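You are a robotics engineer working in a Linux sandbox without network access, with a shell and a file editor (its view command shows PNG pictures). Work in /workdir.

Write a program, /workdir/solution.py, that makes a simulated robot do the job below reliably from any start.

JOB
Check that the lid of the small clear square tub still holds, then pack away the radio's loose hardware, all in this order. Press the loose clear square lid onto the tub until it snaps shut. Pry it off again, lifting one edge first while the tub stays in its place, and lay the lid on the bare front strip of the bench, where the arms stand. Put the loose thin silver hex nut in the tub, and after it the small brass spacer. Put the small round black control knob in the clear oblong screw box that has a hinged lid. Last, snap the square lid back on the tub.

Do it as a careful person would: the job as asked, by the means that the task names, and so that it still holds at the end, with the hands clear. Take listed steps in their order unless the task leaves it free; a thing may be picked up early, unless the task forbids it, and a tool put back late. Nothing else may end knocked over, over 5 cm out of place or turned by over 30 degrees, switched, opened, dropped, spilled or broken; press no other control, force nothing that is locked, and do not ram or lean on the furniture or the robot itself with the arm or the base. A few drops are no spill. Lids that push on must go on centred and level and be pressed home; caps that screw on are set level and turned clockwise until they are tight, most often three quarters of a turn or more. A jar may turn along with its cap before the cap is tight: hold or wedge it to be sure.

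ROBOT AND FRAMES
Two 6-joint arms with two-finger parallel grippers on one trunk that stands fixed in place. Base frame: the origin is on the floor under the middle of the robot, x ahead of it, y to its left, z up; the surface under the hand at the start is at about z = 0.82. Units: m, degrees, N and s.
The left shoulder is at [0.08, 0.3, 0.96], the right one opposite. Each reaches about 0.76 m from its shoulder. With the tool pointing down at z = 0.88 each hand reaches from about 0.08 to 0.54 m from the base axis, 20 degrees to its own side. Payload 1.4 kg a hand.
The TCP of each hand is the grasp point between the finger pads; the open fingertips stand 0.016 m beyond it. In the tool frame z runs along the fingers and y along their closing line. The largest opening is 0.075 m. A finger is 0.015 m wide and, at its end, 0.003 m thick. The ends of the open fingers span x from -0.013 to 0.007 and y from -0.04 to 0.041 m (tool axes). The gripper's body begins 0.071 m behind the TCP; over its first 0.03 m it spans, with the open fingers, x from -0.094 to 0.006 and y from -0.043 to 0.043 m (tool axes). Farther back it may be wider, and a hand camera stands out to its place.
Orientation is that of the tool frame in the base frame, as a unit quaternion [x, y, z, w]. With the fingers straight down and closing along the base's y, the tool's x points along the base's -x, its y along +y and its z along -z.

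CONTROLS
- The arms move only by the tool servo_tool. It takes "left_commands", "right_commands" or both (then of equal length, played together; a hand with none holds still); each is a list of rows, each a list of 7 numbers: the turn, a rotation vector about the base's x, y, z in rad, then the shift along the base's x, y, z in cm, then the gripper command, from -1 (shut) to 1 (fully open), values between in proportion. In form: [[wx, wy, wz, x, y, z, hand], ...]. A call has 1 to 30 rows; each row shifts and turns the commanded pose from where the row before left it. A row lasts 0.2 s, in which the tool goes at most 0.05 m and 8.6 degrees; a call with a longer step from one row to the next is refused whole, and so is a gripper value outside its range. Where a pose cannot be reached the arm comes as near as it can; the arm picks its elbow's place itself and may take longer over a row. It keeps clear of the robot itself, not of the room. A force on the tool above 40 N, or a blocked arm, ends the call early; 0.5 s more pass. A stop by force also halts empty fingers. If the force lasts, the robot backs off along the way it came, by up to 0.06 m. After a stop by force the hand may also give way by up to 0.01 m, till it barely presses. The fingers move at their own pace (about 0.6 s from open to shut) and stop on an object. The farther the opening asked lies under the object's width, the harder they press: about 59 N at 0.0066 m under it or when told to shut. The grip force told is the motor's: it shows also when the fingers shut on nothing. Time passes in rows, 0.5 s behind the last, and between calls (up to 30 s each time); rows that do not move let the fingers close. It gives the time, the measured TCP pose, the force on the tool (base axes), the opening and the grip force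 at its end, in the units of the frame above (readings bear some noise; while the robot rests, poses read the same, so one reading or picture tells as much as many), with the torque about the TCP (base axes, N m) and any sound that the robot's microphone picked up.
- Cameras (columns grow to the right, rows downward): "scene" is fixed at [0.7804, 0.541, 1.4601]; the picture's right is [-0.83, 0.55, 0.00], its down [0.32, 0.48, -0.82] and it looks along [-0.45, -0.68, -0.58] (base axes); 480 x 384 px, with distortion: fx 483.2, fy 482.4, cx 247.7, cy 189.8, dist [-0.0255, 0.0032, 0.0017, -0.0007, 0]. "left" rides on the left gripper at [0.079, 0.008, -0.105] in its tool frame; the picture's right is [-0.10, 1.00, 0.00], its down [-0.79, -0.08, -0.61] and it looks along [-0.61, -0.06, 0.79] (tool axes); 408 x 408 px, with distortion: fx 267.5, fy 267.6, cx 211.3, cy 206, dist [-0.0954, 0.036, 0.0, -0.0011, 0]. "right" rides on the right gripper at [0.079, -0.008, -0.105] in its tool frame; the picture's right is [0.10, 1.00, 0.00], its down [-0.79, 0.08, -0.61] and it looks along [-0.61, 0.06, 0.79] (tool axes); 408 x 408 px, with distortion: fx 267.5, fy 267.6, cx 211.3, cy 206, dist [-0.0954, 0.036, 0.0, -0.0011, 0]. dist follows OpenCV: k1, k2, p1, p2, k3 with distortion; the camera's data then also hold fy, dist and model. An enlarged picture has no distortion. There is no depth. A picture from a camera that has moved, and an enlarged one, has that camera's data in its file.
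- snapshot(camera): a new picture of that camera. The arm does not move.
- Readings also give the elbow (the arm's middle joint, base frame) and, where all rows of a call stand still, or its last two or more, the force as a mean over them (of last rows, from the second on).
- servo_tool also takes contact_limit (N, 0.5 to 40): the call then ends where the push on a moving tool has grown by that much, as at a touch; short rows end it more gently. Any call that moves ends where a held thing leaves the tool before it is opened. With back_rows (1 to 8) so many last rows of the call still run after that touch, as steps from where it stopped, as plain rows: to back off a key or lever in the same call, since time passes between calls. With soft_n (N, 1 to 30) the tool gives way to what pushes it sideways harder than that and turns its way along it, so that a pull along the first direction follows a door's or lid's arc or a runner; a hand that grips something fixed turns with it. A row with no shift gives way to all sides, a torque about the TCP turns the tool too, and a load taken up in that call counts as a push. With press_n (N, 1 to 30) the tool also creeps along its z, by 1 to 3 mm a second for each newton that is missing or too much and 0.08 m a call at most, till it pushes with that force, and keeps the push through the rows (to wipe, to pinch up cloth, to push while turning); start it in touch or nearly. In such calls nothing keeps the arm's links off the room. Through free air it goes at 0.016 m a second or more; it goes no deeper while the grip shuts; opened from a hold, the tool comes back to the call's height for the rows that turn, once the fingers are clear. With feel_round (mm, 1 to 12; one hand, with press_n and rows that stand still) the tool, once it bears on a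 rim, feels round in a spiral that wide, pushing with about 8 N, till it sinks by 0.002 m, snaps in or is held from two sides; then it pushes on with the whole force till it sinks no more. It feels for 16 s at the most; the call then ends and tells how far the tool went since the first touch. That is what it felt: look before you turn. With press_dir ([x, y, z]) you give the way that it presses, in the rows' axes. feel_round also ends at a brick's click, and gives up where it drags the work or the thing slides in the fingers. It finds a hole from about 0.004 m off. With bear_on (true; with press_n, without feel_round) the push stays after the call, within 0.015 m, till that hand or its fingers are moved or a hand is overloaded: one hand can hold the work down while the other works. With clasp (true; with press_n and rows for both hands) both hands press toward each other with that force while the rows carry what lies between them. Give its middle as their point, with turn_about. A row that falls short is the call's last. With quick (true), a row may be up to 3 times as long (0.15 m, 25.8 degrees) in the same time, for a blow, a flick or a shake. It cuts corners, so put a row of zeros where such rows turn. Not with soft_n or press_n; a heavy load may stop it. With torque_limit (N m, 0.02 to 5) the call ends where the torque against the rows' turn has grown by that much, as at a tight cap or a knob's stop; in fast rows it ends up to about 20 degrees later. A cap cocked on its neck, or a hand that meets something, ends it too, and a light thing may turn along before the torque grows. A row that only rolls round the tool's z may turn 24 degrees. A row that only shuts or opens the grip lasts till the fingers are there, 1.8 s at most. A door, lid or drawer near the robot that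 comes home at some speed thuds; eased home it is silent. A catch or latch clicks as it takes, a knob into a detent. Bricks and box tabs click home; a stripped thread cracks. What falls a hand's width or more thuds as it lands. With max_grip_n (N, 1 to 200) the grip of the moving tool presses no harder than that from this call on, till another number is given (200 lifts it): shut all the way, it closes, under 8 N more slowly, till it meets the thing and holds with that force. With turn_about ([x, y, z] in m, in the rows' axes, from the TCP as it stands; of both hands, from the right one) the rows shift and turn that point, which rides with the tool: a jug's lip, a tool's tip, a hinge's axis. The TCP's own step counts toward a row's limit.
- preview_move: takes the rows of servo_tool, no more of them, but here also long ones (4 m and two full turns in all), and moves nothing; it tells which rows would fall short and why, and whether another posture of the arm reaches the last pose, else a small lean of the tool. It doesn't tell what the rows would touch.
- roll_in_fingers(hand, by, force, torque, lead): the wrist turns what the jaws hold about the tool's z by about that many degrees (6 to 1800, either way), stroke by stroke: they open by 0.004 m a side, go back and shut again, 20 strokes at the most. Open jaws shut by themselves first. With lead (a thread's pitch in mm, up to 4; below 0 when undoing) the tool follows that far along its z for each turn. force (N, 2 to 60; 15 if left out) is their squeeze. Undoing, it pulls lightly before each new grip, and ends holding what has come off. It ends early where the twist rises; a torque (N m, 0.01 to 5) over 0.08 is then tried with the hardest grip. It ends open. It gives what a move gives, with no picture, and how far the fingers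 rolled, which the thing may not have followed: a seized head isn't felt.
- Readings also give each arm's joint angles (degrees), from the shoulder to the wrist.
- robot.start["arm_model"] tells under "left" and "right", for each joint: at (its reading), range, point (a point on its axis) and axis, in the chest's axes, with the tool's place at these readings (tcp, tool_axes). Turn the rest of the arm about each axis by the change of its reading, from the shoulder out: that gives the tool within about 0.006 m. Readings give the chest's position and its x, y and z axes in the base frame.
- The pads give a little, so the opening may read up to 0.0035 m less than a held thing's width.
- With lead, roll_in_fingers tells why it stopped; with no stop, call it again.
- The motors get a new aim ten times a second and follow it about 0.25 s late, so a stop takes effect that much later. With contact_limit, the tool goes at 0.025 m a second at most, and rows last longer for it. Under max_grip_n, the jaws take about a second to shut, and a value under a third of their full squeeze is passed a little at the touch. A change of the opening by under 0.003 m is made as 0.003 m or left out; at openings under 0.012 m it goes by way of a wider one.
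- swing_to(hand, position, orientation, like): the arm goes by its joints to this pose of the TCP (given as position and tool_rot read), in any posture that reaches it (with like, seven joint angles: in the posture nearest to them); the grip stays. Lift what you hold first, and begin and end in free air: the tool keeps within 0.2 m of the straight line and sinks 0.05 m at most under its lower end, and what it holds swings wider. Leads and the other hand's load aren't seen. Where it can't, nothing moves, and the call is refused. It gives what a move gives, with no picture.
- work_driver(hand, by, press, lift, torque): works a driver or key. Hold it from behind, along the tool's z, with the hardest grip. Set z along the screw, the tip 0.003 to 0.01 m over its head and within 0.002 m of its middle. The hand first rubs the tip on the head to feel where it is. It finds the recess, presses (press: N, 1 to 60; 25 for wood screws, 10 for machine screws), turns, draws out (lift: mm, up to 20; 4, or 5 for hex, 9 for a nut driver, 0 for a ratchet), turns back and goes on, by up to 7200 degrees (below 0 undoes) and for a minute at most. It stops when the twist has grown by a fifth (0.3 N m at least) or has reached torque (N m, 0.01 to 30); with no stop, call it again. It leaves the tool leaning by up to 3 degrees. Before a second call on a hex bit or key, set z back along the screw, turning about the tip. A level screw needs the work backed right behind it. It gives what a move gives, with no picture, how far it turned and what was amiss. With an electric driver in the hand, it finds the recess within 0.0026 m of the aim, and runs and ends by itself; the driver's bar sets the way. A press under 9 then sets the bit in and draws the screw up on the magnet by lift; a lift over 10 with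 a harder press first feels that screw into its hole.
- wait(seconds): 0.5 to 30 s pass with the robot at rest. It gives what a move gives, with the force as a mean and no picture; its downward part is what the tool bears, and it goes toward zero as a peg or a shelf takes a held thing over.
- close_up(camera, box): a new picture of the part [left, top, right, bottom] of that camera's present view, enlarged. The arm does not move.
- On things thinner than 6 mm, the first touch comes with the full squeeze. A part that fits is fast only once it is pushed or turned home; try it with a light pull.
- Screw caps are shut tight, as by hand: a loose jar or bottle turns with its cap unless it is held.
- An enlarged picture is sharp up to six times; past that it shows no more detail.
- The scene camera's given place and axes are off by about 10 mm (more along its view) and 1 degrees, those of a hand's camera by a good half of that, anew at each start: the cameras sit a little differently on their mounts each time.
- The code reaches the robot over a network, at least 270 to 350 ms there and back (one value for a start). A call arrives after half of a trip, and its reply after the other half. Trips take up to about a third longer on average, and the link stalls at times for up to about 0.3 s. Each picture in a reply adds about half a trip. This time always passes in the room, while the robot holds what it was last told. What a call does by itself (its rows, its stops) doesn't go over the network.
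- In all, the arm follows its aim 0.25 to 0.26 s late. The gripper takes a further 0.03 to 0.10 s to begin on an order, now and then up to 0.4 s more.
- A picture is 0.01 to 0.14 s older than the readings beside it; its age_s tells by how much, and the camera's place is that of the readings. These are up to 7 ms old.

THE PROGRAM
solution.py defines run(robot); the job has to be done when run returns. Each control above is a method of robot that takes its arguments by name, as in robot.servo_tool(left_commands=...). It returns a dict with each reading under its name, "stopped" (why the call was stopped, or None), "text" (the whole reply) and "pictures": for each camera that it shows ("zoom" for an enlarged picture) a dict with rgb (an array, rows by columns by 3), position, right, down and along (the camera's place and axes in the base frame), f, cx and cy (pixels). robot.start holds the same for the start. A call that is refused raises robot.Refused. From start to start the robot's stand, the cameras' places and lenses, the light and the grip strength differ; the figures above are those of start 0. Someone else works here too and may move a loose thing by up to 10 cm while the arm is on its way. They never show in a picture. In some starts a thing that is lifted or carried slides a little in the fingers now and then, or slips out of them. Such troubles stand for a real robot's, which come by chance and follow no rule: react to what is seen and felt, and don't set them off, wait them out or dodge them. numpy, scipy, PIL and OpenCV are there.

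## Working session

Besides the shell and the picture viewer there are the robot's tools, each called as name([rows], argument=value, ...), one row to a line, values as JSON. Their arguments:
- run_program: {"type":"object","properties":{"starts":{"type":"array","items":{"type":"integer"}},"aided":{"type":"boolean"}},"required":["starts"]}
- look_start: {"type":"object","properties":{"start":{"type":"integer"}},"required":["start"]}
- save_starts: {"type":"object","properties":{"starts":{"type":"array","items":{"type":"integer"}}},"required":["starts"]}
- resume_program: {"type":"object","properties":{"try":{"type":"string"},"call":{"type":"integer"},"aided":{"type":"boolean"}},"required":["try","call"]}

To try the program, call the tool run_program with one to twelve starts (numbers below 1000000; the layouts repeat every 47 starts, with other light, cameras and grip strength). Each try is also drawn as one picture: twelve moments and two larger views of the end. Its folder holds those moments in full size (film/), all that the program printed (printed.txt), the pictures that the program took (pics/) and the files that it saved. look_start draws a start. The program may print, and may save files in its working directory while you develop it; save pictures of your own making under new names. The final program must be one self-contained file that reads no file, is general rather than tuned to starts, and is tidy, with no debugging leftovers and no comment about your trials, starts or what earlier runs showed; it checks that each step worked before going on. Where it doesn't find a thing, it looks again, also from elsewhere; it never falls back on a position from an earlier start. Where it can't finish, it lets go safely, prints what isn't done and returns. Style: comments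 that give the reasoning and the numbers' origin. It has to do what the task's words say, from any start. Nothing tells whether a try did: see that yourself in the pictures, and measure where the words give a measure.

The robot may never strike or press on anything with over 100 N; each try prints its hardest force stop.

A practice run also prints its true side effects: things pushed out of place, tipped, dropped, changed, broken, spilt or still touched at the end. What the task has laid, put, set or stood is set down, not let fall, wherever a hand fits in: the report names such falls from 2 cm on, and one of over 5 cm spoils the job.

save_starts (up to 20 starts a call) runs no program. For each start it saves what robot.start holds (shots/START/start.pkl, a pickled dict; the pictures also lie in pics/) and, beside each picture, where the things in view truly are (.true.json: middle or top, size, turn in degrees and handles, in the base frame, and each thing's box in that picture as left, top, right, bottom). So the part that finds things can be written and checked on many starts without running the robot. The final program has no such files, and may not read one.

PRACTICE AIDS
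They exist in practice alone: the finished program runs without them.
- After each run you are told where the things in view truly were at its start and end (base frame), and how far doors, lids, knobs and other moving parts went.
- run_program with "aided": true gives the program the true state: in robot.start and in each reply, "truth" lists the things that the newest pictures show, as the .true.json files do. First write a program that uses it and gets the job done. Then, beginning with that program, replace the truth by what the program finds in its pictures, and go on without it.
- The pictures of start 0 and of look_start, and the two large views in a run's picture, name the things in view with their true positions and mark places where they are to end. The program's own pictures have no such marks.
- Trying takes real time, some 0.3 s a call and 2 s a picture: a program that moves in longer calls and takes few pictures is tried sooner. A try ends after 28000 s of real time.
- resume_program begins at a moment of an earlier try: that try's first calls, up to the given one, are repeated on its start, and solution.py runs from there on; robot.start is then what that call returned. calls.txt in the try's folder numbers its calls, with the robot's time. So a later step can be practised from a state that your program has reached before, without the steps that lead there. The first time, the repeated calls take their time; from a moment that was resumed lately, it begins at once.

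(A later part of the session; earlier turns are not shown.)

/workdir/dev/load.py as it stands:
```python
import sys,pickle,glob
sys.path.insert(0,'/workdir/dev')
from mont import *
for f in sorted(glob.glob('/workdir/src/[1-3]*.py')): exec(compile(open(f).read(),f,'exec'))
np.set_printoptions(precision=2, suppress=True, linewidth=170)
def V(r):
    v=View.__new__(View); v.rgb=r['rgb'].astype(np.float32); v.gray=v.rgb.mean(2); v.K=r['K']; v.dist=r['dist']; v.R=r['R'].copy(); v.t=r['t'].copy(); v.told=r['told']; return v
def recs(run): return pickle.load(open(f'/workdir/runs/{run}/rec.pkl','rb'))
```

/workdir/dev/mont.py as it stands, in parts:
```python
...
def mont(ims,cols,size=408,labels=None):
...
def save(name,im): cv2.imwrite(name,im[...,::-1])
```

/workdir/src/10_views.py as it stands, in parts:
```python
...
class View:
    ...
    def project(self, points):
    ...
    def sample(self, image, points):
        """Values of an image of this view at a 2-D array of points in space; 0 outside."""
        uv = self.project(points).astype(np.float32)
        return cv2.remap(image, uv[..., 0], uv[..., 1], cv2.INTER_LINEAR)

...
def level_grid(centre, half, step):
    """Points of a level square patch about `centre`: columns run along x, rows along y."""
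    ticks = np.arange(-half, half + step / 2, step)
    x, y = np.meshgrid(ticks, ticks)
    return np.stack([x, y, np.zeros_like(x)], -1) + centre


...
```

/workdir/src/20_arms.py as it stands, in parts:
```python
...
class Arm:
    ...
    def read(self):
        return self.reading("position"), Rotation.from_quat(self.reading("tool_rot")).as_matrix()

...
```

```bash
cd /workdir; cat dev/t3.py; cat dev/t4.py; cat dev/reach2.py; cat dev/reach3.py
```

```text
def pinch(point,R):
    low=min((R@[s*TIP_HALF,0,TIP])[2] for s in(-1,1))
    mid=R@[np.clip(-R[2,0]*0.008,-0.004,0.004),0,TIP]
    return np.array(point)-[mid[0],mid[1],low]
def close_look(a,O,c,yaw,tag=''):
    v=a.look(); z=a.zoom(v,c,0.05); rec(tag,v); rec(tag+'_zoom',z)
    c,A,gr,sh=O.refine(z,c,about('z',yaw)); print(tag,v.located,c*1e3,'yaw %.2f gr %.2f sh %.2f'%(yaw_of(A),gr*100,sh))
    return Seen(c,yaw_of(A),sh),gr
def run(robot):
  try: run2(robot)
  finally: dump()
def run2(robot):
    link=TLink(robot); bench=BenchMap(); arms=[Arm(n,link,bench) for n in ('left','right')]
    views=[];info=[]
    for a in arms:
        for i,(x,y,z,lean) in enumerate([(.36,.26,.95,0),(.34,.12,.95,0),(.42,.11,.95,12),(.50,.12,.95,25),(.48,.26,.95,15)]):
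            p=np.array([x,y*a.side,z]);R=tool_axes(0,lean); a.move(p,R,pace=0.03,by_joints=True)
            if i==0: a.calibrate_camera()
            v=a.snapshot(); views.append(v); info.append((a,a.joints(),*a.read()))
        a.move(np.array([.36,.3*a.side,.95]),tool_axes(),pace=0.03,by_joints=True)
    bench.build(views)
    tub=max((TUB_RIM.search(v,v.ground(.844),0.11) for v in views[1:3]+views[6:8]),key=lambda s:s.score)
    lid=max((LID_FACE.search(v,v.ground(.8245),0.11) for v in views[:3]),key=lambda s:s.score)
    for v,(a,q,p,R) in zip(views,info): a.learn(v,q,p,R)
    L,Rr=arms
    R=tool_axes(nearest_angle(lid.yaw,-90,90),25)
    L.move(pinch(lid.centre+[0,-0.012,0.045],R),R,pace=0.03,by_joints=True)
    lid,gr=close_look(L,LID_FACE,lid.centre,lid.yaw,'lid')
    bench.rescale(1/(1+gr),np.array([.42,0,BENCH]))
    for a in arms: a.errors=[]
    for v,(a,q,p,R0) in zip(views,info): a.learn(v,q,p,R0)
    lid,gr=close_look(L,LID_FACE,lid.centre,lid.yaw,'lid')
    checkpoint('a',link,(arms,tub,lid))
    R=tool_axes(nearest_angle(lid.yaw,-90,90),25)
    base=lid.centre*[1,1,0]+[0,0,BENCH]
    p=pinch(base+[0,0,0.012],R); L.move(p,R); show(L,p,R,'over'); v=L.look(); show(L,p,R,f'looked {v.located}')
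    p=pinch(base+[0,0,0.004],R); print(L.settle(p,R)); show(L,p,R,'settled')
    p=pinch(base,R)
    for i in range(8):
        L.shift([0,0,-0.0015]); show(L,p,R,'down')
    v=L.look(); show(L,p,R,f'looked {v.located}')
    L.shift([0,0,0.003]); show(L,p,R,'up')
    L.grip(0.0,max_grip_n=40); show(L,p,R,'grip'); link.call('wait',seconds=0.5); show(L,p,R,'grip')
    p=pinch(base+[0,0,0.06],R); L.move(p,R); show(L,p,R,'lifted'); v=L.look(); truth('tub')
    hp,hR=L.pose(); z=L.zoom(v,base+[0,0,0.0645],0.05); rec('held',v); rec('held_zoom',z)
    c,A,gr,sh=LID_FACE.refine(z,base+[0,0,0.0645]+hp-p,hR@R.T@lid.axes()); print('held',(c-(base+[0,0,0.0645]+hp-p))*1e3,yaw_of(A),gr,sh)
    held=hR.T@(c-hp),hR.T@A
    checkpoint('b',link,(arms,tub,lid,held))
    p=pinch(tub.centre+[0,-0.045,0.06],R); L.move(p,R); show(L,p,R,'past tub')
    tub,gr=close_look(L,TUB_RIM,tub.centre,tub.yaw,'tub'); truth('tub')
    R=about('z',nearest_angle(tub.yaw,yaw_of(A),90))@held[1].T
    at=lambda h: tub.centre+[0,0,LID_HEIGHT+h]-R@held[0]
    L.move(at(0.012),R); v=L.look(); rec('hover',v); rec('hover_zoom',L.zoom(v,tub.centre,0.05)); show(L,at(0.012),R,f'hover {v.located}')
    print(L.settle(at(0.004),R)); show(L,at(0),R,'settled'); v=L.look(); show(L,at(0),R,f'looked {v.located}');print(L.settle(at(0.003),R)); show(L,at(0),R,'settled')
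    checkpoint('c',link,(arms,tub,lid,held))
    for i in range(14):
        s=L.shift([0,0,-0.002]); show(L,at(0),R,'press')
        if s or L.reading('wrist_force')[2]>30: break
    v=L.look(); show(L,at(0),R,f'looked {v.located}'); rec('pressed',v); rec('pressed_zoom',L.zoom(v,tub.centre,0.05)); truth('tub')
    checkpoint('d',link,(arms,tub,lid,held))
    print(link.readings['text'][:1500])
def run(robot):
  try: run2(robot)
  finally: dump()
def run2(robot):
    link,(arms,tub,lid,held)=restore('/workdir/runs/014_start24/e.ck',robot); link.heard=''
    A,B=arms
    sc=View(link.call('snapshot',camera='scene')['pictures']['scene'])
    def tr(tag): rec(tag,zoom(link,'scene',sc,np.array([.41,-.03,.86]),0.08)); truth('tub')
    A.grip(OPEN); p,R=A.pose(); A.move(p+[0,0,.05],R)
    def see(a,c,yaw,tag):
        v=a.look(); z=a.zoom(v,c,0.05); rec(tag,v); rec(tag+'_zoom',z)
        S=LID_FACE.search(z,c,0.02); c,X,gr,sh=LID_FACE.refine(z,S.centre,S.axes()); print(tag,v.located,c*1e3,'%.2f gr %.2f sh %.2f sc %.2f'%(yaw_of(X),gr*100,sh,S.score)); truth('tub')
        return Seen(c,nearest_angle(yaw_of(X),0,90))
    top=see(A,np.array([.412,-.029,.8452]),0,'lid on')
    def poses(top):
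        w,u=top.axes()[:,0],top.axes()[:,1]; foot=top.centre*[1,1,0]+[0,0,BENCH]
        RB=turn(np.cross(UP,w)*np.radians(12))@tool_axes(top.yaw+90,45)
        c1=foot+w*.030-u*.020+UP*.004; c2=foot-w*.0315+UP*.0245; n=RB[:,1]*np.sign(RB[:,1]@w)
        pB=c1-RB@[TIP_HALF,0,TIP]-n*((c1-c2)@n)/2
        RA=tool_axes(top.yaw-90,45); pA=foot+u*.021+UP*.0185-RA@[TIP_HALF,0,TIP]
        return pA,RA,pB,RB,w,u,foot
    pA,RA,pB,RB,w,u,foot=poses(top)
    A.move(pA+u*.06+UP*.08,RA,by_joints=True)
    B.move(pB-u*.01+UP*.06,RB,by_joints=True,pace=.03); show(B,pB,RB,'B hover')
    top=see(B,top.centre,0,'B sees'); pA,RA,pB,RB,w,u,foot=poses(top)
    B.move(pB-RB[:,2]*.03,RB); show(B,pB,RB,'B near'); v=B.look(); rec('Bnear',v); show(B,pB,RB,f'{v.located}')
    B.move(pB,RB,pace=.008); print(B.settle(pB,RB,flat=.001,high=.001,degrees=1)); show(B,pB,RB,'B there'); tr('B there')
    B.grip(0.0,max_grip_n=30); show(B,pB,RB,'B shut'); tr('B shut')
    A.move(pA+u*.02+UP*.05,RA); show(A,pA,RA,'A hover'); top=see(A,top.centre,0,'A sees'); pA,RA,_,_,w,u,foot=poses(top)
    A.move(pA-RA[:,2]*.02,RA); A.move(pA,RA,pace=.008); print(A.settle(pA,RA,flat=.001,high=.001,degrees=1)); show(A,pA,RA,'A there'); tr('A there')
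    A.grip(0.0,max_grip_n=200); show(A,pA,RA,'A shut'); tr('A shut')
    checkpoint('f',link,(arms,top,sc))
    B.push([0,0,-10],foot+w*.015-u*.01); show(B,pB,RB,'B down')
    hinge=foot-w*.030+UP*.024; spin=np.cross(w,UP)*np.radians(4)
    for i in range(7):
        q=A.pose()[0]; A.shift(turn(spin)@(q-hinge)+hinge-q,spin); show(A,pA,RA,'roll'); show(B,pB,RB); tr(f'roll{i}')
    checkpoint('g',link,(arms,top,sc))
exec(open('/workdir/dev/load.py').read())
d=recs('011_start24'); K={n:Kinematics(d['model'][n],np.array([0,0,.96])) for n in('left','right')}
def hull(gap):
    P=[]
    for s in (-1,1):
        g=gap/2
        for z,x0,th in [(16,-6,2),(7,-13,4),(-4,-23,6),(-15,-33,10),(-25,-43,14),(-36,-53,19),(-52,-80,26),(-62,-80,26)]:
            for x in np.linspace(x0,6,4): P+= [(x,s*g,z),(x,s*(g+th),z)]
        for x in np.linspace(-94,6,8):
            for z in (-64,-87): P.append((x,s*max(45,g+33),z))
    for y in np.linspace(-45,45,6):
        for x in (-94,6): P.append((x,y,-68))
    for z in (-100,-130,-160,-190):
        for a in np.arange(0,6.28,0.5): P.append((-44+30*np.cos(a),30*np.sin(a),z))
    for x in (70,100):
        for y in (-20,20):
            for z in (-100,-130): P.append((x,y,z))
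    return np.array(P)/1e3
H=hull(21)
def sdbox(P,c,h,yaw):
    d=np.abs((P-c)@about('z',yaw))-h
    return np.linalg.norm(np.maximum(d,0),axis=1)+np.minimum(d.max(1),0)
Rb=about('z',-72)
for dx,dy in [(-.05,-.05),(0,-.05),(0,0),(0,.05),(.05,0)]:
 box=np.array([.723+dx,-.014+dy,.834]); rad=np.array([.61+dx,-.044+dy,.845])
 for model,kz in (('true',.010),('true',.016)):
  res=[]
  for h in ('left','right'):
    C=K[h]; lim=np.c_[C.low,C.high]+np.radians([[4,-4],[4,-4],[9,-4],[4,-4],[4,-4],[4,-4]])
    def parts(q):
        p,R,_=C.forward(q); P=H@R.T+p; k=p+R@[0,0,kz]; kb=(k-box)@Rb
        walls=np.min([sdbox(P,box+Rb@c,hh,-72) for c,hh in [([0,.0275,0],[.0405,.001,.0125]),([0,-.0275,0],[.0405,.001,.0125]),([.0395,0,0],[.001,.0285,.0125]),([-.0395,0,0],[.001,.0285,.0125]),([0,.038,.042],[.0405,.006,.03])]],axis=0)
        if model=='true': o=min(sdbox(P,rad+[0,-.0075,0],[.0835,.0475,.0235],-90).min(),sdbox(P,rad+[-.023,.08,0],[.011,.008,.012],-90).min(),sdbox(P,rad+[.14,.177,-.003],[.06,.042,.023],-90).min())-.008
        else: o=np.maximum(P[:,2]-.876,.012-sdbox(P,box,[.0405,.0285,1],-72)).min()
        return k,kb,R,np.r_[o,walls.min()-.005,P[:,2].min()-.829,.0385-.0085-.006-abs(kb[0]),.0265-.0085-.006-abs(kb[1])]
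    for roll in ((-90,-50,0,50,90) if h=='left' else (-80,90)):
        az=np.degrees(np.arctan2(abs(box[1]-(.3 if h=='left' else -.3)),box[0]-.06))
        s=minimize(lambda q:parts(q)[0][2]*10,np.radians([az,60,35,30,90,roll]),bounds=lim,constraints={'type':'ineq','fun':lambda q:parts(q)[3]*10},method='SLSQP',options={'maxiter':80})
        if parts(s.x)[3].min()>-5e-4:
            k,kb,R,c=parts(s.x); res.append((k[2],f"{h} fall {k[2]*1e3-823-8:.0f} q {np.degrees(s.x).round()} kb {(kb*1e3).round()} tilt {np.degrees(np.arccos(-R[2,2])):.0f} head {np.degrees(np.arctan2(R[1,2],R[0,2])):.0f} c {(c*1e3).round()}"))
  res.sort(); print(dx,dy,model,kz,res[0][1] if res else None,'| next',[r[1][:14] for r in res[1:]],flush=True)
s=open('/workdir/dev/reach2.py').read(); exec(s[:s.index('for dx,dy')])
from scipy.optimize import differential_evolution
def fkv(C,Q):
    R=np.tile(np.eye(3),(len(Q),1,1)); t=np.zeros((len(Q),3))
    for j in range(6):
        S=turn(C.axes[j]*(Q[:,j]-C.at[j])[:,None]); t=t+np.einsum('nij,nj->ni',R,C.points[j]-S@C.points[j]); R=R@S
    return R@C.tcp+t,R@C.tool
def sd(P,c,h,yaw):
    d=np.abs((P-c)@about('z',yaw))-h
    return (np.linalg.norm(np.maximum(d,0),axis=-1)+np.minimum(d.max(-1),0)).min(-1)
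dx,dy=.05,0
box=np.array([.723+dx,-.014+dy,.834]); rad=np.array([.61+dx,-.044+dy,.845])
for h,rr in (('left',(-114,-40)),('left',(-40,40)),('left',(40,114)),('right',(-114,114))):
  for kk,elb,mg in (((0,0,.014),9,.008),((0,0,.014),3,.005)):
    C=K[h]; lim=np.radians([(5,35),(65,100),(15+elb,45),(-30,50),(45,135),rr])
    def parts(Q):
        p,R=fkv(C,Q); P=np.einsum('nij,mj->nmi',R,H)+p[:,None]; k=p+R@kk; kb=(k-box)@Rb
        walls=np.min([sd(P,box+Rb@c,hh,-72) for c,hh in [([0,.0275,0],[.0405,.001,.0125]),([0,-.0275,0],[.0405,.001,.0125]),([.0395,0,0],[.001,.0285,.0125]),([-.0395,0,0],[.001,.0285,.0125]),([0,.038,.042],[.0405,.006,.03])]],axis=0)
        return k,kb,R,np.c_[sd(P,rad+[0,-.0075,0],[.0835,.0475,.0235],-90)-mg,sd(P,rad+[-.023,.08,0],[.011,.008,.012],-90)-mg,sd(P,rad+[.14,.177,-.003],[.06,.042,.023],-90)-mg,walls-.005,P[...,2].min(1)-.829,.0385-.0085-.006-abs(kb[:,0]),.0265-.0085-.006-abs(kb[:,1])]
    def f(Q):
        k,_,_,c=parts(Q.T); return k[:,2]+8*np.maximum(-c,0).sum(1)
    r=differential_evolution(f,lim,vectorized=True,updating='deferred',popsize=15,maxiter=150,tol=1e-5,polish=False,seed=1)
    k,kb,R,c=[a[0] for a in parts(r.x[None])]
    print(f"{h} {elb} {mg} fall {k[2]*1e3-823-8:.0f} q {np.degrees(r.x).round()} kb {(kb*1e3).round()} tilt {np.degrees(np.arccos(-R[2,2])):.0f} head {np.degrees(np.arctan2(R[1,2],R[0,2])):.0f} x {R[:,0]} c {(c*1e3).round()}",flush=True)
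```

```bash
cd /workdir; ls shots/24 shots/24/pics; python3 -c "
import json
for c in ('scene','right','left'):
    d=json.load(open(f'shots/24/pics/000_{c}.true.json'))
    print(c); 
    for t in (d if isinstance(d,list) else d.get('things',d)): print('  ',json.dumps(t)[:330])
"; cat dev/mont.py; cat runs/017_start24/printed.txt | cut -c1-200 | tail -60
```

```text
shots/24:
pics
start.pkl

shots/24/pics:
000_left.json
000_left.png
000_left.true.json
000_right.json
000_right.png
000_right.true.json
000_scene.json
000_scene.png
000_scene.true.json
scene
   {"name": "clear nut tub", "centre": [0.42, -0.04, 0.832], "size": [0.06, 0.06, 0.024], "yaw": -90.0, "tilt": 0, "foot_top_z": [0.82, 0.844], "box": [189, 209, 231, 246]}
   {"name": "thin hex nut", "centre": [0.445, -0.22, 0.821], "size": [0.016, 0.014, 0.002], "yaw": -90.0, "tilt": 0, "foot_top_z": [0.82, 0.822], "box": [134, 290, 144, 297]}
   {"name": "brass spacer", "centre": [0.465, 0.08, 0.823], "size": [0.02, 0.006, 0.006], "yaw": -90.0, "tilt": 0, "foot_top_z": [0.82, 0.826], "box": [266, 209, 275, 216]}
   {"name": "spare control knob", "centre": [0.54, 0.14, 0.827], "size": [0.017, 0.017, 0.014], "yaw": -90.0, "tilt": 0, "foot_top_z": [0.82, 0.834], "box": [314, 209, 324, 220]}
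   {"name": "clear screw box", "centre": [0.723, -0.014, 0.834], "size": [0.081, 0.057, 0.025], "yaw": -72.0, "tilt": 0, "foot_top_z": [0.821, 0.846], "box": [331, 284, 379, 340]}
   {"name": "tester's sliding jaw", "centre": [0.584, 0.286, 0.842], "handles": [[0.584, 0.28, 0.844]], "moves": "slides", "axis": [0.0, 1.0, 0.0], "now": -0.0, "shut_open": [0.0, 0.006], "box": [374, 179, 387, 192]}
   {"name": "black AA cell", "centre": [0.555, 0.41, 0.829], "size": [0.05, 0.014, 0.014], "yaw": 2.0, "tilt": 0, "foot_top_z": [0.822, 0.836], "box": [386, 153, 408, 166]}
   {"name": "cell tester", "centre": [0.599, 0.32, 0.833], "size": [0.09, 0.062, 0.027], "yaw": -90.0, "tilt": 0, "foot_top_z": [0.82, 0.847], "box": [370, 167, 417, 205]}
   {"name": "purple AA cell", "centre": [0.555, 0.43, 0.829], "size": [0.05, 0.014, 0.014], "yaw": 0.0, "tilt": 0, "foot_top_z": [0.822, 0.836], "box": [391, 150, 412, 164]}
   {"name": "orange AA cell", "centre": [0.555, 0.45, 0.829], "size": [0.05, 0.014, 0.014], "yaw": -2.0, "tilt": 0, "foot_top_z": [0.822, 0.836], "box": [395, 147, 416, 161]}
   {"name": "blue cell tray", "centre": [0.555, 0.46, 0.827], "size": [0.13, 0.07, 0.014], "yaw": -90.0, "tilt": 0, "foot_top_z": [0.82, 0.834], "box": [381, 134, 434, 172]}
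   {"name": "clear tub lid", "centre": [0.35, 0.08, 0.822], "size": [0.063, 0.063, 0.005], "yaw": -90.0, "tilt": 0, "foot_top_z": [0.82, 0.824], "box": [209, 175, 249, 200]}
   {"name": "red AA cell", "centre": [0.555, 0.47, 0.829], "size": [0.05, 0.014, 0.014], "yaw": 2.0, "tilt": 0, "foot_top_z": [0.822, 0.836], "box": [400, 143, 421, 157]}
   {"name": "battery pack", "centre": [0.605, -0.207, 0.829], "size": [0.128, 0.066, 0.011], "yaw": -89.0, "tilt": 0, "foot_top_z": [0.824, 0.835], "box": [163, 309, 258, 389]}
   {"name": "back cover", "centre": [0.61, -0.216, 0.824], "size": [0.158, 0.085, 0.006], "yaw": -89.0, "tilt": 0, "foot_top_z": [0.821, 0.827], "box": [148, 305, 268, 389]}
   {"name": "blue AA cell", "centre": [0.555, 0.49, 0.829], "size": [0.05, 0.014, 0.014], "yaw": 0.0, "tilt": 0, "foot_top_z": [0.822, 0.836], "box": [403, 140, 425, 153]}
right
   {"name": "clear nut tub", "centre": [0.42, -0.04, 0.832], "size": [0.06, 0.06, 0.024], "yaw": -90.0, "tilt": 0, "foot_top_z": [0.82, 0.844]}
   {"name": "thin hex nut", "centre": [0.445, -0.22, 0.821], "size": [0.016, 0.014, 0.002], "yaw": -90.0, "tilt": 0, "foot_top_z": [0.82, 0.822], "box": [306, 203, 316, 215]}
   {"name": "brass spacer", "centre": [0.465, 0.08, 0.823], "size": [0.02, 0.006, 0.006], "yaw": -90.0, "tilt": 0, "foot_top_z": [0.82, 0.826]}
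   {"name": "spare control knob", "centre": [0.54, 0.14, 0.827], "size": [0.017, 0.017, 0.014], "yaw": -90.0, "tilt": 0, "foot_top_z": [0.82, 0.834]}
   {"name": "clear screw box", "centre": [0.723, -0.014, 0.834], "size": [0.081, 0.057, 0.025], "yaw": -72.0, "tilt": 0, "foot_top_z": [0.821, 0.846]}
   {"name": "tester's sliding jaw", "centre": [0.584, 0.286, 0.842], "handles": [[0.584, 0.28, 0.844]], "moves": "slides", "axis": [0.0, 1.0, 0.0], "now": -0.0, "shut_open": [0.0, 0.006]}
   {"name": "black AA cell", "centre": [0.555, 0.41, 0.829], "size": [0.05, 0.014, 0.014], "yaw": 2.0, "tilt": 0, "foot_top_z": [0.822, 0.836]}
   {"name": "cell tester", "centre": [0.599, 0.32, 0.833], "size": [0.09, 0.062, 0.027], "yaw": -90.0, "tilt": 0, "foot_top_z": [0.82, 0.847]}
   {"name": "purple AA cell", "centre": [0.555, 0.43, 0.829], "size": [0.05, 0.014, 0.014], "yaw": 0.0, "tilt": 0, "foot_top_z": [0.822, 0.836]}
   {"name": "orange AA cell", "centre": [0.555, 0.45, 0.829], "size": [0.05, 0.014, 0.014], "yaw": -2.0, "tilt": 0, "foot_top_z": [0.822, 0.836]}
   {"name": "blue cell tray", "centre": [0.555, 0.46, 0.827], "size": [0.13, 0.07, 0.014], "yaw": -90.0, "tilt": 0, "foot_top_z": [0.82, 0.834]}
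   {"name": "clear tub lid", "centre": [0.35, 0.08, 0.822], "size": [0.063, 0.063, 0.005], "yaw": -90.0, "tilt": 0, "foot_top_z": [0.82, 0.824]}
   {"name": "red AA cell", "centre": [0.555, 0.47, 0.829], "size": [0.05, 0.014, 0.014], "yaw": 2.0, "tilt": 0, "foot_top_z": [0.822, 0.836]}
   {"name": "battery pack", "centre": [0.605, -0.207, 0.829], "size": [0.128, 0.066, 0.011], "yaw": -89.0, "tilt": 0, "foot_top_z": [0.824, 0.835], "box": [211, 300, 280, 339]}
   {"name": "back cover", "centre": [0.61, -0.216, 0.824], "size": [0.158, 0.085, 0.006], "yaw": -89.0, "tilt": 0, "foot_top_z": [0.821, 0.827], "box": [190, 293, 279, 335]}
   {"name": "blue AA cell", "centre": [0.555, 0.49, 0.829], "size": [0.05, 0.014, 0.014], "yaw": 0.0, "tilt": 0, "foot_top_z": [0.822, 0.836]}
left
   {"name": "clear nut tub", "centre": [0.42, -0.04, 0.832], "size": [0.06, 0.06, 0.024], "yaw": -90.0, "tilt": 0, "foot_top_z": [0.82, 0.844]}
   {"name": "thin hex nut", "centre": [0.445, -0.22, 0.821], "size": [0.016, 0.014, 0.002], "yaw": -90.0, "tilt": 0, "foot_top_z": [0.82, 0.822]}
   {"name": "brass spacer", "centre": [0.465, 0.08, 0.823], "size": [0.02, 0.006, 0.006], "yaw": -90.0, "tilt": 0, "foot_top_z": [0.82, 0.826]}
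   {"name": "spare control knob", "centre": [0.54, 0.14, 0.827], "size": [0.017, 0.017, 0.014], "yaw": -90.0, "tilt": 0, "foot_top_z": [0.82, 0.834]}
   {"name": "clear screw box", "centre": [0.723, -0.014, 0.834], "size": [0.081, 0.057, 0.025], "yaw": -72.0, "tilt": 0, "foot_top_z": [0.821, 0.846], "box": [0, 360, 58, 400]}
   {"name": "tester's sliding jaw", "centre": [0.584, 0.286, 0.842], "handles": [[0.584, 0.28, 0.844]], "moves": "slides", "axis": [0.0, 1.0, 0.0], "now": -0.0, "shut_open": [0.0, 0.006], "box": [206, 309, 218, 335]}
   {"name": "black AA cell", "centre": [0.555, 0.41, 0.829], "size": [0.05, 0.014, 0.014], "yaw": 2.0, "tilt": 0, "foot_top_z": [0.822, 0.836]}
   {"name": "cell tester", "centre": [0.599, 0.32, 0.833], "size": [0.09, 0.062, 0.027], "yaw": -90.0, "tilt": 0, "foot_top_z": [0.82, 0.847], "box": [201, 289, 287, 334]}
   {"name": "purple AA cell", "centre": [0.555, 0.43, 0.829], "size": [0.05, 0.014, 0.014], "yaw": 0.0, "tilt": 0, "foot_top_z": [0.822, 0.836]}
   {"name": "orange AA cell", "centre": [0.555, 0.45, 0.829], "size": [0.05, 0.014, 0.014], "yaw": -2.0, "tilt": 0, "foot_top_z": [0.822, 0.836]}
   {"name": "blue cell tray", "centre": [0.555, 0.46, 0.827], "size": [0.13, 0.07, 0.014], "yaw": -90.0, "tilt": 0, "foot_top_z": [0.82, 0.834], "box": [381, 244, 425, 297]}
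   {"name": "clear tub lid", "centre": [0.35, 0.08, 0.822], "size": [0.063, 0.063, 0.005], "yaw": -90.0, "tilt": 0, "foot_top_z": [0.82, 0.824]}
   {"name": "red AA cell", "centre": [0.555, 0.47, 0.829], "size": [0.05, 0.014, 0.014], "yaw": 2.0, "tilt": 0, "foot_top_z": [0.822, 0.836], "box": [392, 257, 405, 270]}
   {"name": "battery pack", "centre": [0.605, -0.207, 0.829], "size": [0.128, 0.066, 0.011], "yaw": -89.0, "tilt": 0, "foot_top_z": [0.824, 0.835]}
   {"name": "back cover", "centre": [0.61, -0.216, 0.824], "size": [0.158, 0.085, 0.006], "yaw": -89.0, "tilt": 0, "foot_top_z": [0.821, 0.827]}
   {"name": "blue AA cell", "centre": [0.555, 0.49, 0.829], "size": [0.05, 0.014, 0.014], "yaw": 0.0, "tilt": 0, "foot_top_z": [0.822, 0.836], "box": [401, 254, 425, 286]}
import pickle,sys,cv2,numpy as np
def mont(ims,cols,size=408,labels=None):
    out=[]
    for i,im in enumerate(ims):
        im=np.clip(im,0,255).astype(np.uint8)
        if im.ndim==2: im=np.dstack([im]*3)
        h,w=im.shape[:2]; s=size/max(h,w); im=cv2.resize(im,(int(w*s),int(h*s)),interpolation=cv2.INTER_AREA if s<1 else cv2.INTER_CUBIC)
        c=np.zeros((size,size,3),np.uint8); c[:im.shape[0],:im.shape[1]]=im
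        if labels: cv2.putText(c,str(labels[i]),(4,14),0,0.45,(255,255,0),1)
        out.append(c)
    while len(out)%cols: out.append(np.zeros_like(out[0]))
    return np.vstack([np.hstack(out[i:i+cols]) for i in range(0,len(out),cols)])
def save(name,im): cv2.imwrite(name,im[...,::-1])
lid on True [412.25 -27.88 845.2 ] -0.20 gr -0.39 sh 0.90 sc 1.00
   truth clear nut tub [0.412, -0.029, 0.832] -91.0 tilt 0 [0.82, 0.844]
   truth clear tub lid [0.412, -0.029, 0.843] -91.0 tilt 0 [0.841, 0.845]
#152 187.3 B hover right [  2.26 -11.13  59.49] deg [-0.47 -0.01  0.02] F [-5.8 -1.  -1.4] T [-0.06  0.05 -0.06] gap 75.1 
B sees True [411.98 -30.04 845.2 ] -0.21 gr -0.21 sh 0.70 sc 1.00
   truth clear nut tub [0.412, -0.029, 0.832] -91.0 tilt 0 [0.82, 0.844]
   truth clear tub lid [0.412, -0.029, 0.843] -91.0 tilt 0 [0.841, 0.845]
#155 190.3 B near right [  7.73 -19.58  19.92] deg [ 0.14 -0.32 -0.03] F [-0.4  0.5  2.8] T [-0.08  0.1  -0.03] gap 75.1 
#156 190.3 True right [  6.83 -17.52  20.12] deg [ 0.27 -0.31  0.28] F [-0.4  0.5  2.8] T [-0.08  0.1  -0.03] gap 75.1 
True
#158 193.9 B there right [ 0.77 -0.25  0.52] deg [ 0.25  0.58 -0.08] F [-2.5 -1.  -1.2] T [ 0.01 -0.06 -0.01] gap 75.1 
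   truth clear nut tub [0.412, -0.029, 0.832] -91.0 tilt 0 [0.82, 0.844]
   truth clear tub lid [0.412, -0.029, 0.843] -91.0 tilt 0 [0.841, 0.845]
#160 196.4 B shut right [ 1.37 -0.46  1.02] deg [ 0.24  0.65 -0.23] F [-1.7 -0.9 -1.2] T [-0.03  0.    0.02] gap 62.3 
   truth clear nut tub [0.415, -0.027, 0.835] -93.0 tilt 5 [0.82, 0.85]
   truth clear tub lid [0.416, -0.027, 0.846] -93.0 tilt 5 [0.841, 0.851]
#162 198.4 A hover left [-0.06 19.08 52.3 ] deg [-0.64 -0.2  -0.19] F [-6.2  3.7 -1.5] T [-0.1  -0.03 -0.05] gap 75.1 
A sees False [413.81 -27.72 845.2 ] -2.67 gr 0.22 sh 0.65 sc 0.88
   truth clear nut tub [0.415, -0.027, 0.835] -93.0 tilt 5 [0.82, 0.85]
   truth clear tub lid [0.416, -0.027, 0.846] -93.0 tilt 5 [0.841, 0.851]
True
#169 205.8 A there left [ 0.89 -0.39 -0.43] deg [-0.14  0.14  0.22] F [ 0.9  0.2 -2.3] T [ 0.04 -0.02  0.01] gap 75.1 
   truth clear nut tub [0.415, -0.027, 0.835] -93.0 tilt 5 [0.82, 0.85]
   truth clear tub lid [0.416, -0.027, 0.846] -93.0 tilt 5 [0.841, 0.851]
#171 207.8 A shut left [ 1.49 -0.49 -0.35] deg [-0.19  0.04  0.18] F [ 0.1 -0.4  0.7] T [-0.02 -0.02 -0.07] gap 62.1 
   truth clear nut tub [0.415, -0.027, 0.835] -93.0 tilt 5 [0.821, 0.85]
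   truth clear tub lid [0.416, -0.027, 0.846] -93.0 tilt 5 [0.841, 0.852]
checkpoint f call 172
#173 210.3 B down right [ 1.33 -1.75 -1.  ] deg [-0.32  0.74 -0.39] F [-1.5  0.2  7.1] T [ 0.21 -0.16 -0.08] gap 62.3 
#174 211.6 roll left [-0.83 -0.67 -1.48] deg [-0.47 -1.46  0.99] F [10.8 -6.6 -0.2] T [0.16 0.73 0.12] gap 62.1 
#174 211.6  right [ 1.37 -1.6  -1.87] deg [-0.63  0.02  0.49] F [-3.6 -0.4  8.2] T [ 0.06 -0.8  -0.17] gap 62.3 
   truth clear nut tub [0.414, -0.026, 0.834] -93.0 tilt 4 [0.82, 0.848]
   truth clear tub lid [0.415, -0.026, 0.845] -92.0 tilt 4 [0.84, 0.849]
   key heard pop
   text: heard: pop
#176 213.5 roll left [-1.22  0.79 -1.16] deg [-0.2  -4.99  1.74] F [ 6.2 -4.3 -0.8] T [0.06 0.48 0.29] gap 62.1 
#176 213.5  right [ 1.77 -0.45 -2.9 ] deg [-0.78 -0.74  1.06] F [-3.4  1.8  7.2] T [ 0.12 -0.45 -0.06] gap 62.1 
   truth clear nut tub [0.414, -0.025, 0.833] -93.0 tilt 2 [0.82, 0.846]
   truth clear tub lid [0.415, -0.025, 0.845] -91.0 tilt 1 [0.843, 0.848]
#178 215.9 roll left [-0.69  2.08  2.01] deg [ -0.07 -10.2    1.32] F [ 5.5 -4.4 -2.1] T [0.2  0.25 0.26] gap 62.1 
#178 215.9  right [ 1.94  0.03 -2.71] deg [-0.92 -0.03  0.04] F [-2.1  2.   7.5] T [ 0.07 -0.31 -0.22] gap 60.6 
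   truth clear nut tub [0.415, -0.024, 0.834] -94.0 tilt 3 [0.82, 0.847]
   truth clear tub lid [0.417, -0.024, 0.849] -92.0 tilt 5 [0.843, 0.854]
#180 218.1 roll left [-0.96  2.77  3.98] deg [ -0.02 -13.98   1.27] F [ 4.2 -3.4 -1.3] T [0.14 0.25 0.4 ] gap 62.1 
#180 218.1  right [ 1.94 -0.07 -2.8 ] deg [-0.93  0.03 -0.11] F [-1.6  1.6  8.9] T [ 0.01 -0.37 -0.22] gap 60.3 
   truth clear nut tub [0.416, -0.024, 0.834] -95.0 tilt 4 [0.82, 0.848]
   truth clear tub lid [0.417, -0.024, 0.851] -92.0 tilt 9 [0.843, 0.859]
#182 219.9 roll left [-2.14  2.62  6.04] deg [ -0.29 -17.88   1.18] F [ 5.  -3.1 -1.2] T [0.1  0.21 0.4 ] gap 62.1 
#182 219.9  right [ 2.03  0.02 -2.71] deg [-1.03  0.24 -0.37] F [-1.3  1.7  7.9] T [ 0.02 -0.3  -0.3 ] gap 60.3 
   truth clear nut tub [0.416, -0.024, 0.834] -95.0 tilt 4 [0.82, 0.849]
   truth clear tub lid [0.416, -0.024, 0.853] -92.0 tilt 13 [0.843, 0.863]
#184 221.8 roll left [-2.98  2.71  7.98] deg [ -0.7  -21.46   1.3 ] F [ 3.9 -4.2 -0.8] T [0.09 0.29 0.44] gap 62.1 
#184 221.8  right [ 2.13 -0.08 -2.71] deg [-1.04  0.3  -0.52] F [-1.4  2.5  7.6] T [-0.01 -0.33 -0.35] gap 60.3 
   truth clear nut tub [0.417, -0.024, 0.834] -96.0 tilt 5 [0.82, 0.849]
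   truth clear tub lid [0.416, -0.024, 0.855] -92.0 tilt 17 [0.844, 0.867]
#186 223.7 roll left [-4.04  2.69 10.05] deg [ -0.78 -25.61   1.17] F [ 4.  -3.6 -0.8] T [0.12 0.31 0.45] gap 62.1 
#186 223.7  right [ 2.44 -0.48 -2.91] deg [-1.05  0.3  -0.52] F [-2.9  1.8  7.9] T [-0.01 -0.34 -0.35] gap 60.3 
   truth clear nut tub [0.418, -0.024, 0.835] -96.0 tilt 5 [0.819, 0.85]
   truth clear tub lid [0.416, -0.024, 0.858] -91.0 tilt 21 [0.844, 0.872]
checkpoint g call 187
```

View /workdir/start0/pics/000_scene.png

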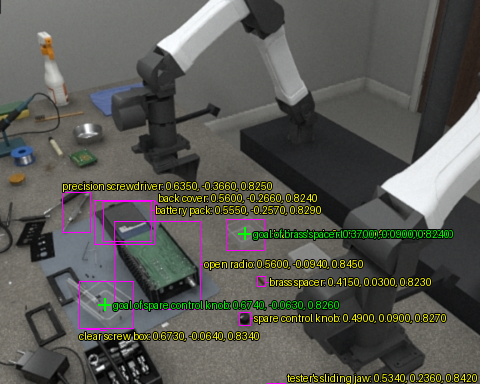

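```bash
cd /workdir; python3 - <<'E'
exec(open('dev/load.py').read())
for s in (0,12,16,24):
    d=recs(f'011_start{s}'); print(s,[r['tag'] for r in d['rec']]); print(d.keys(), list(d['rec'][0].keys()))
    break
ims=[];lab=[]
for s in (0,12,16,24):
    d=recs(f'011_start{s}')
    for r in d['rec']:
        if r['tag'] in('nut_zoom','spacer_zoom','knob_zoom','nut','spacer','knob'): ims.append(r['rgb']);lab.append(f"{s} {r['tag']}")
save('m0.png',mont(ims,6,270,lab))
E
```

```text
0 ['survey', 'survey', 'survey', 'survey', 'survey', 'survey', 'survey', 'survey', 'survey', 'survey', 'nut_far', 'nut', 'nut_zoom', 'tub_far', 'tub', 'tub_zoom', 'knob_far', 'knob', 'knob_zoom', 'spacer_far', 'spacer', 'spacer_zoom', 'lid_far', 'lid', 'lid_zoom', 'tub_far', 'tub', 'tub_zoom', 'scene', 'scene_bench', 'scene_box', 'scene_radio']
dict_keys(['rec', 'off', 'model']) ['tag', 'rgb', 'K', 'dist', 'R', 't', 'told', 'truth', 'arm', 'q', 'read', 'camera']
```

View /workdir/m0.png

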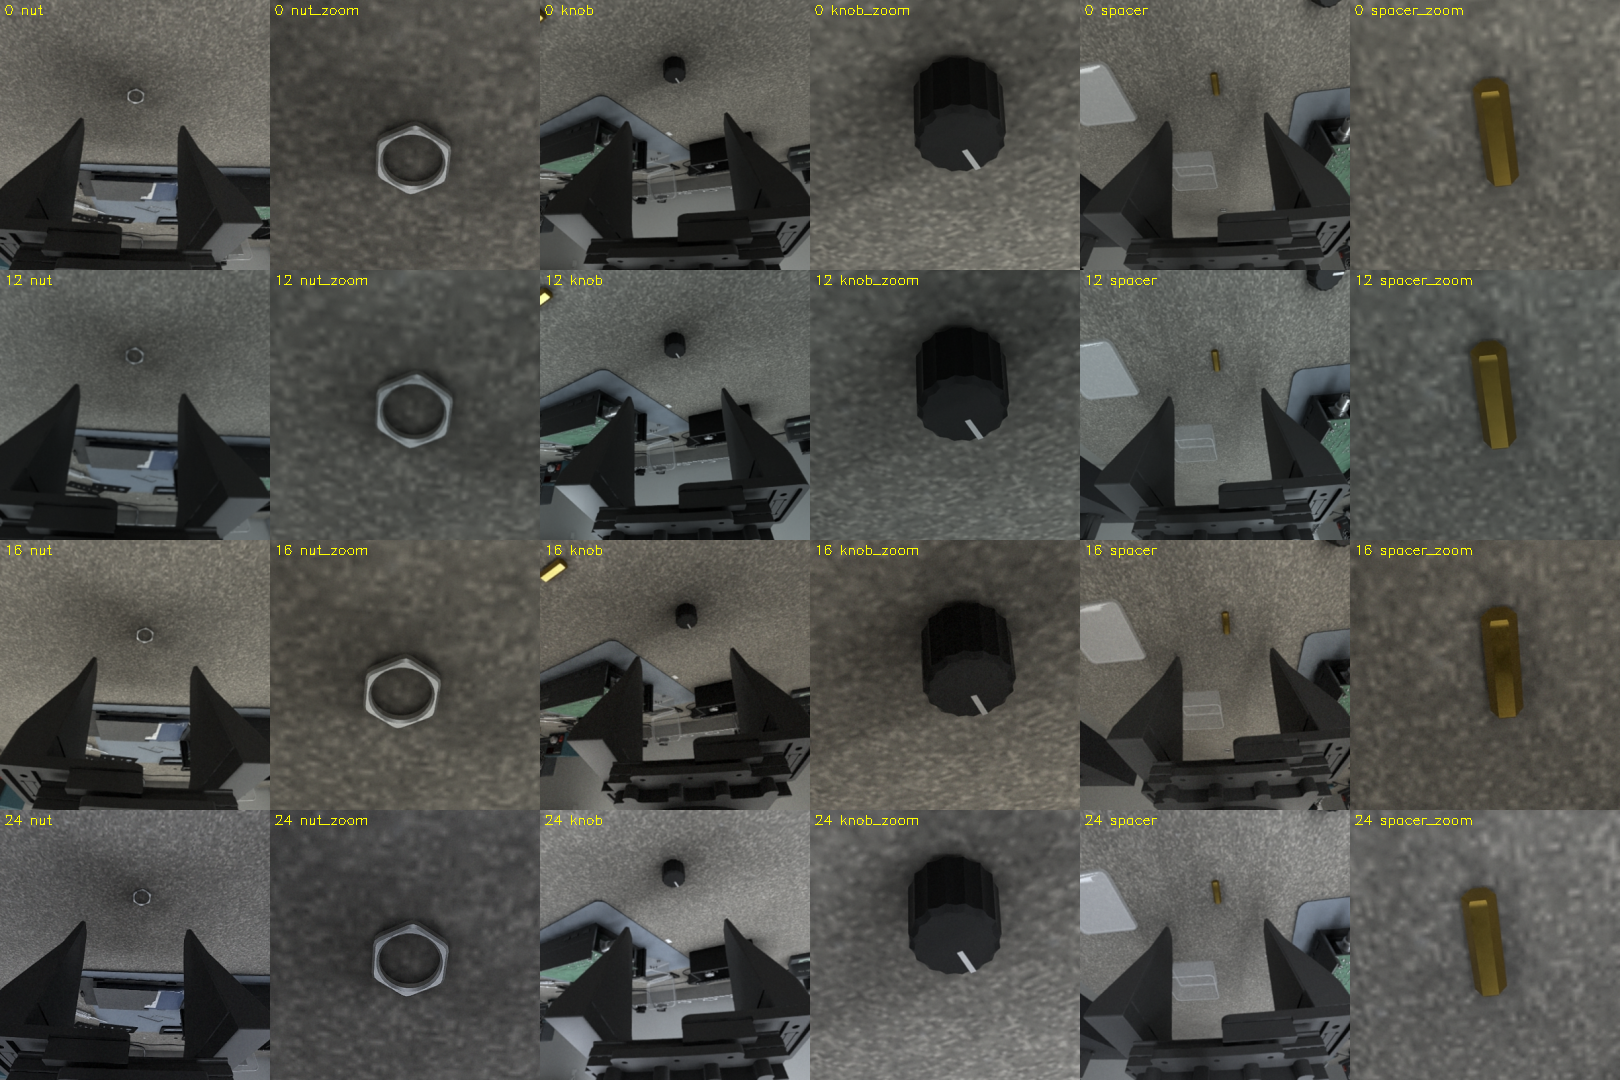

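```bash
cd /workdir; python3 - <<'E'
exec(open('dev/load.py').read())
import json
ims=[];lab=[]
for s in (0,12,16,24):
    d=recs(f'011_start{s}'); T={t['name']:t for t in json.load(open(f'shots/{s}/pics/000_right.true.json'))}
    for name,z in(('thin hex nut',.822),('brass spacer',.824),('spare control knob',.827)):
        c=np.array(T[name]['centre']); c[2]=z; n=0
        cand=[]
        for r in d['rec']:
            if r['tag']=='survey':
                v=V(r); uv=v.project(c)
                if 20<uv[0]<388 and 10<uv[1]<400: cand.append((uv[1],v,uv))
        cand.sort(key=lambda a:a[0])
        for _,v,uv in (cand+cand+cand)[:4]:
            ims.append(v.sample(v.rgb,level_grid(c,.025,.0004))); lab.append(f"{s} {uv.round()}")
save('m0.png',mont(ims,12,133,lab))
E
```

```text
Traceback (most recent call last):
  File "<stdin>", line 5, in <module>
TypeError: string indices must be integers, not 'str'
```

View /workdir/m0.png

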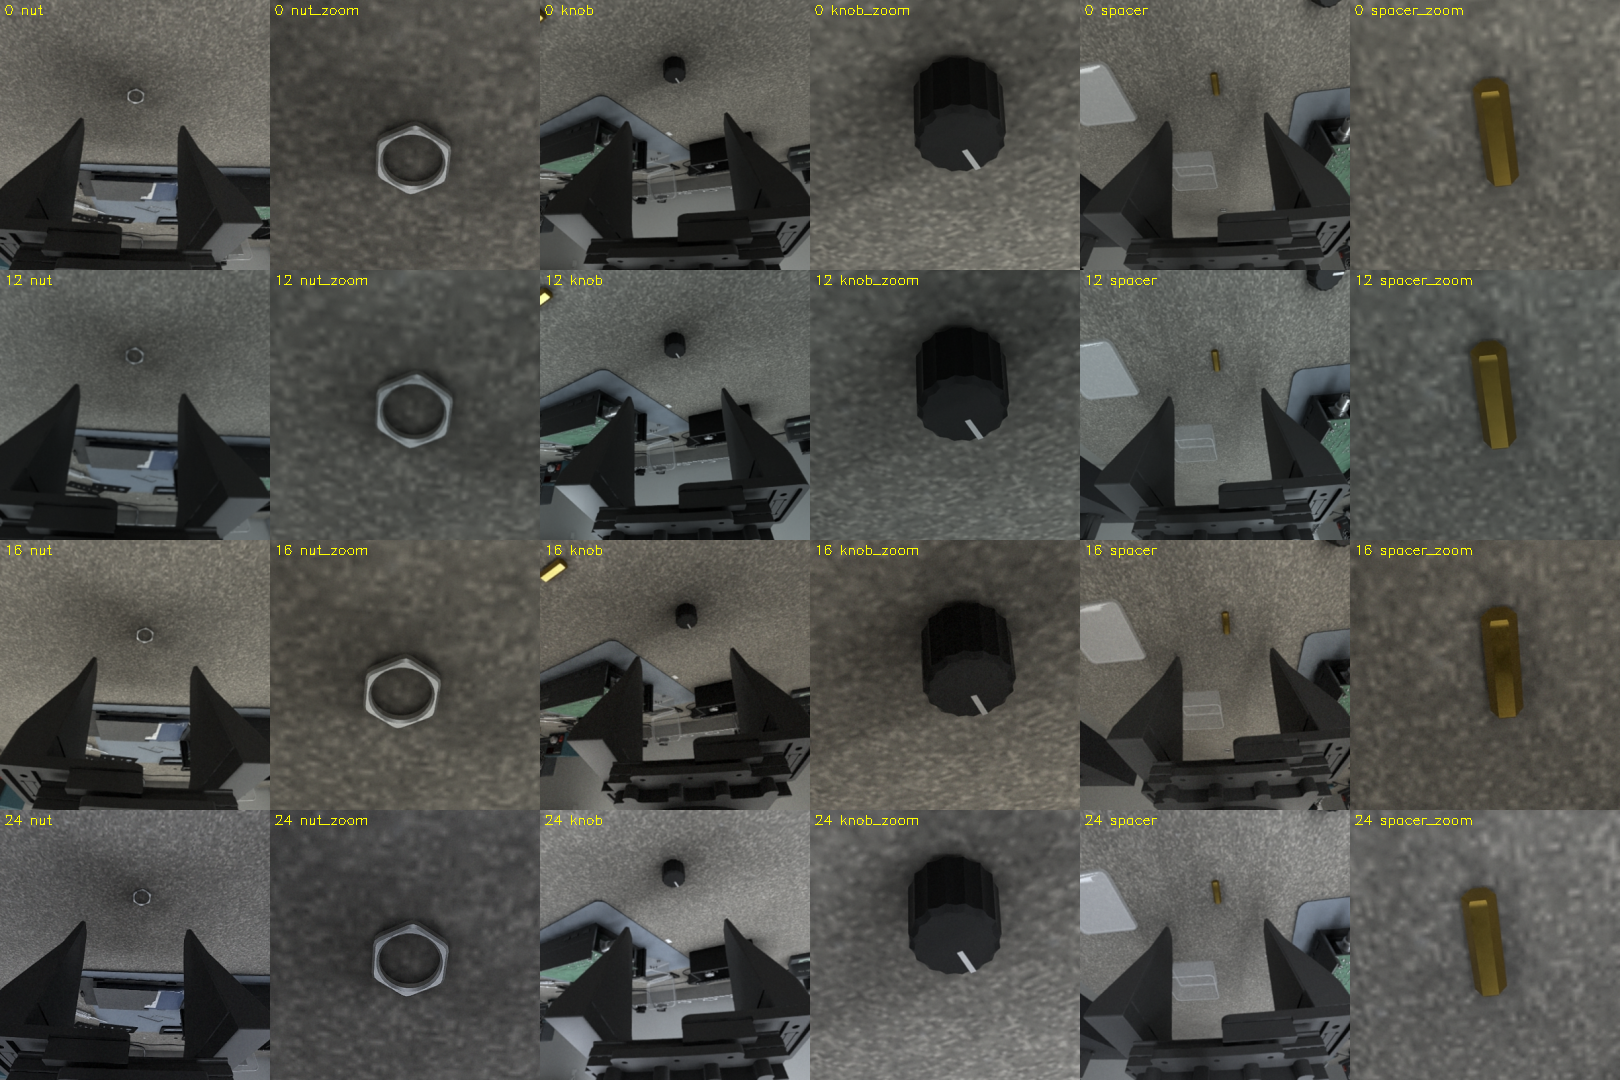

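```bash
cd /workdir; cat >> dev/load.py <<'E'
import json
def true_things(s):
    T={}
    for c in('scene','left','right'):
        d=json.load(open(f'/workdir/shots/{s}/pics/000_{c}.true.json'))
        for t in d['things']: T[t['name']]=t
    return T
E
python3 - <<'E'
exec(open('dev/load.py').read())
ims=[];lab=[]
for s in (0,12,16,24):
    d=recs(f'011_start{s}'); T=true_things(s)
    for name,z in(('thin hex nut',.822),('brass spacer',.824),('spare control knob',.827)):
        c=np.array(T[name]['centre']); c[2]=z; n=0
        cand=[]
        for r in d['rec']:
            if r['tag']=='survey':
                v=V(r); uv=v.project(c)
                if 20<uv[0]<388 and 10<uv[1]<400: cand.append((uv[1],v,uv))
        cand.sort(key=lambda a:a[0])
        for _,v,uv in (cand+cand+cand+cand)[:4]:
            ims.append(v.sample(v.rgb,level_grid(c,.025,.0004))); lab.append(f"{s} {uv.round()}")
save('m1.png',mont(ims,12,133,lab))
print([ (k,t['centre'],t.get('size')) for k,t in true_things(24).items()])
E
```

```text
[('clear nut tub', [0.42, -0.04, 0.832], [0.06, 0.06, 0.024]), ('thin hex nut', [0.445, -0.22, 0.821], [0.016, 0.014, 0.002]), ('brass spacer', [0.465, 0.08, 0.823], [0.02, 0.006, 0.006]), ('spare control knob', [0.54, 0.14, 0.827], [0.017, 0.017, 0.014]), ('clear screw box', [0.723, -0.014, 0.834], [0.081, 0.057, 0.025]), ("tester's sliding jaw", [0.584, 0.286, 0.842], None), ('black AA cell', [0.555, 0.41, 0.829], [0.05, 0.014, 0.014]), ('cell tester', [0.599, 0.32, 0.833], [0.09, 0.062, 0.027]), ('purple AA cell', [0.555, 0.43, 0.829], [0.05, 0.014, 0.014]), ('orange AA cell', [0.555, 0.45, 0.829], [0.05, 0.014, 0.014]), ('blue cell tray', [0.555, 0.46, 0.827], [0.13, 0.07, 0.014]), ('clear tub lid', [0.35, 0.08, 0.822], [0.063, 0.063, 0.005]), ('red AA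 cell', [0.555, 0.47, 0.829], [0.05, 0.014, 0.014]), ('battery pack', [0.605, -0.207, 0.829], [0.128, 0.066, 0.011]), ('back cover', [0.61, -0.216, 0.824], [0.158, 0.085, 0.006]), ('blue AA cell', [0.555, 0.49, 0.829], [0.05, 0.014, 0.014])]
```

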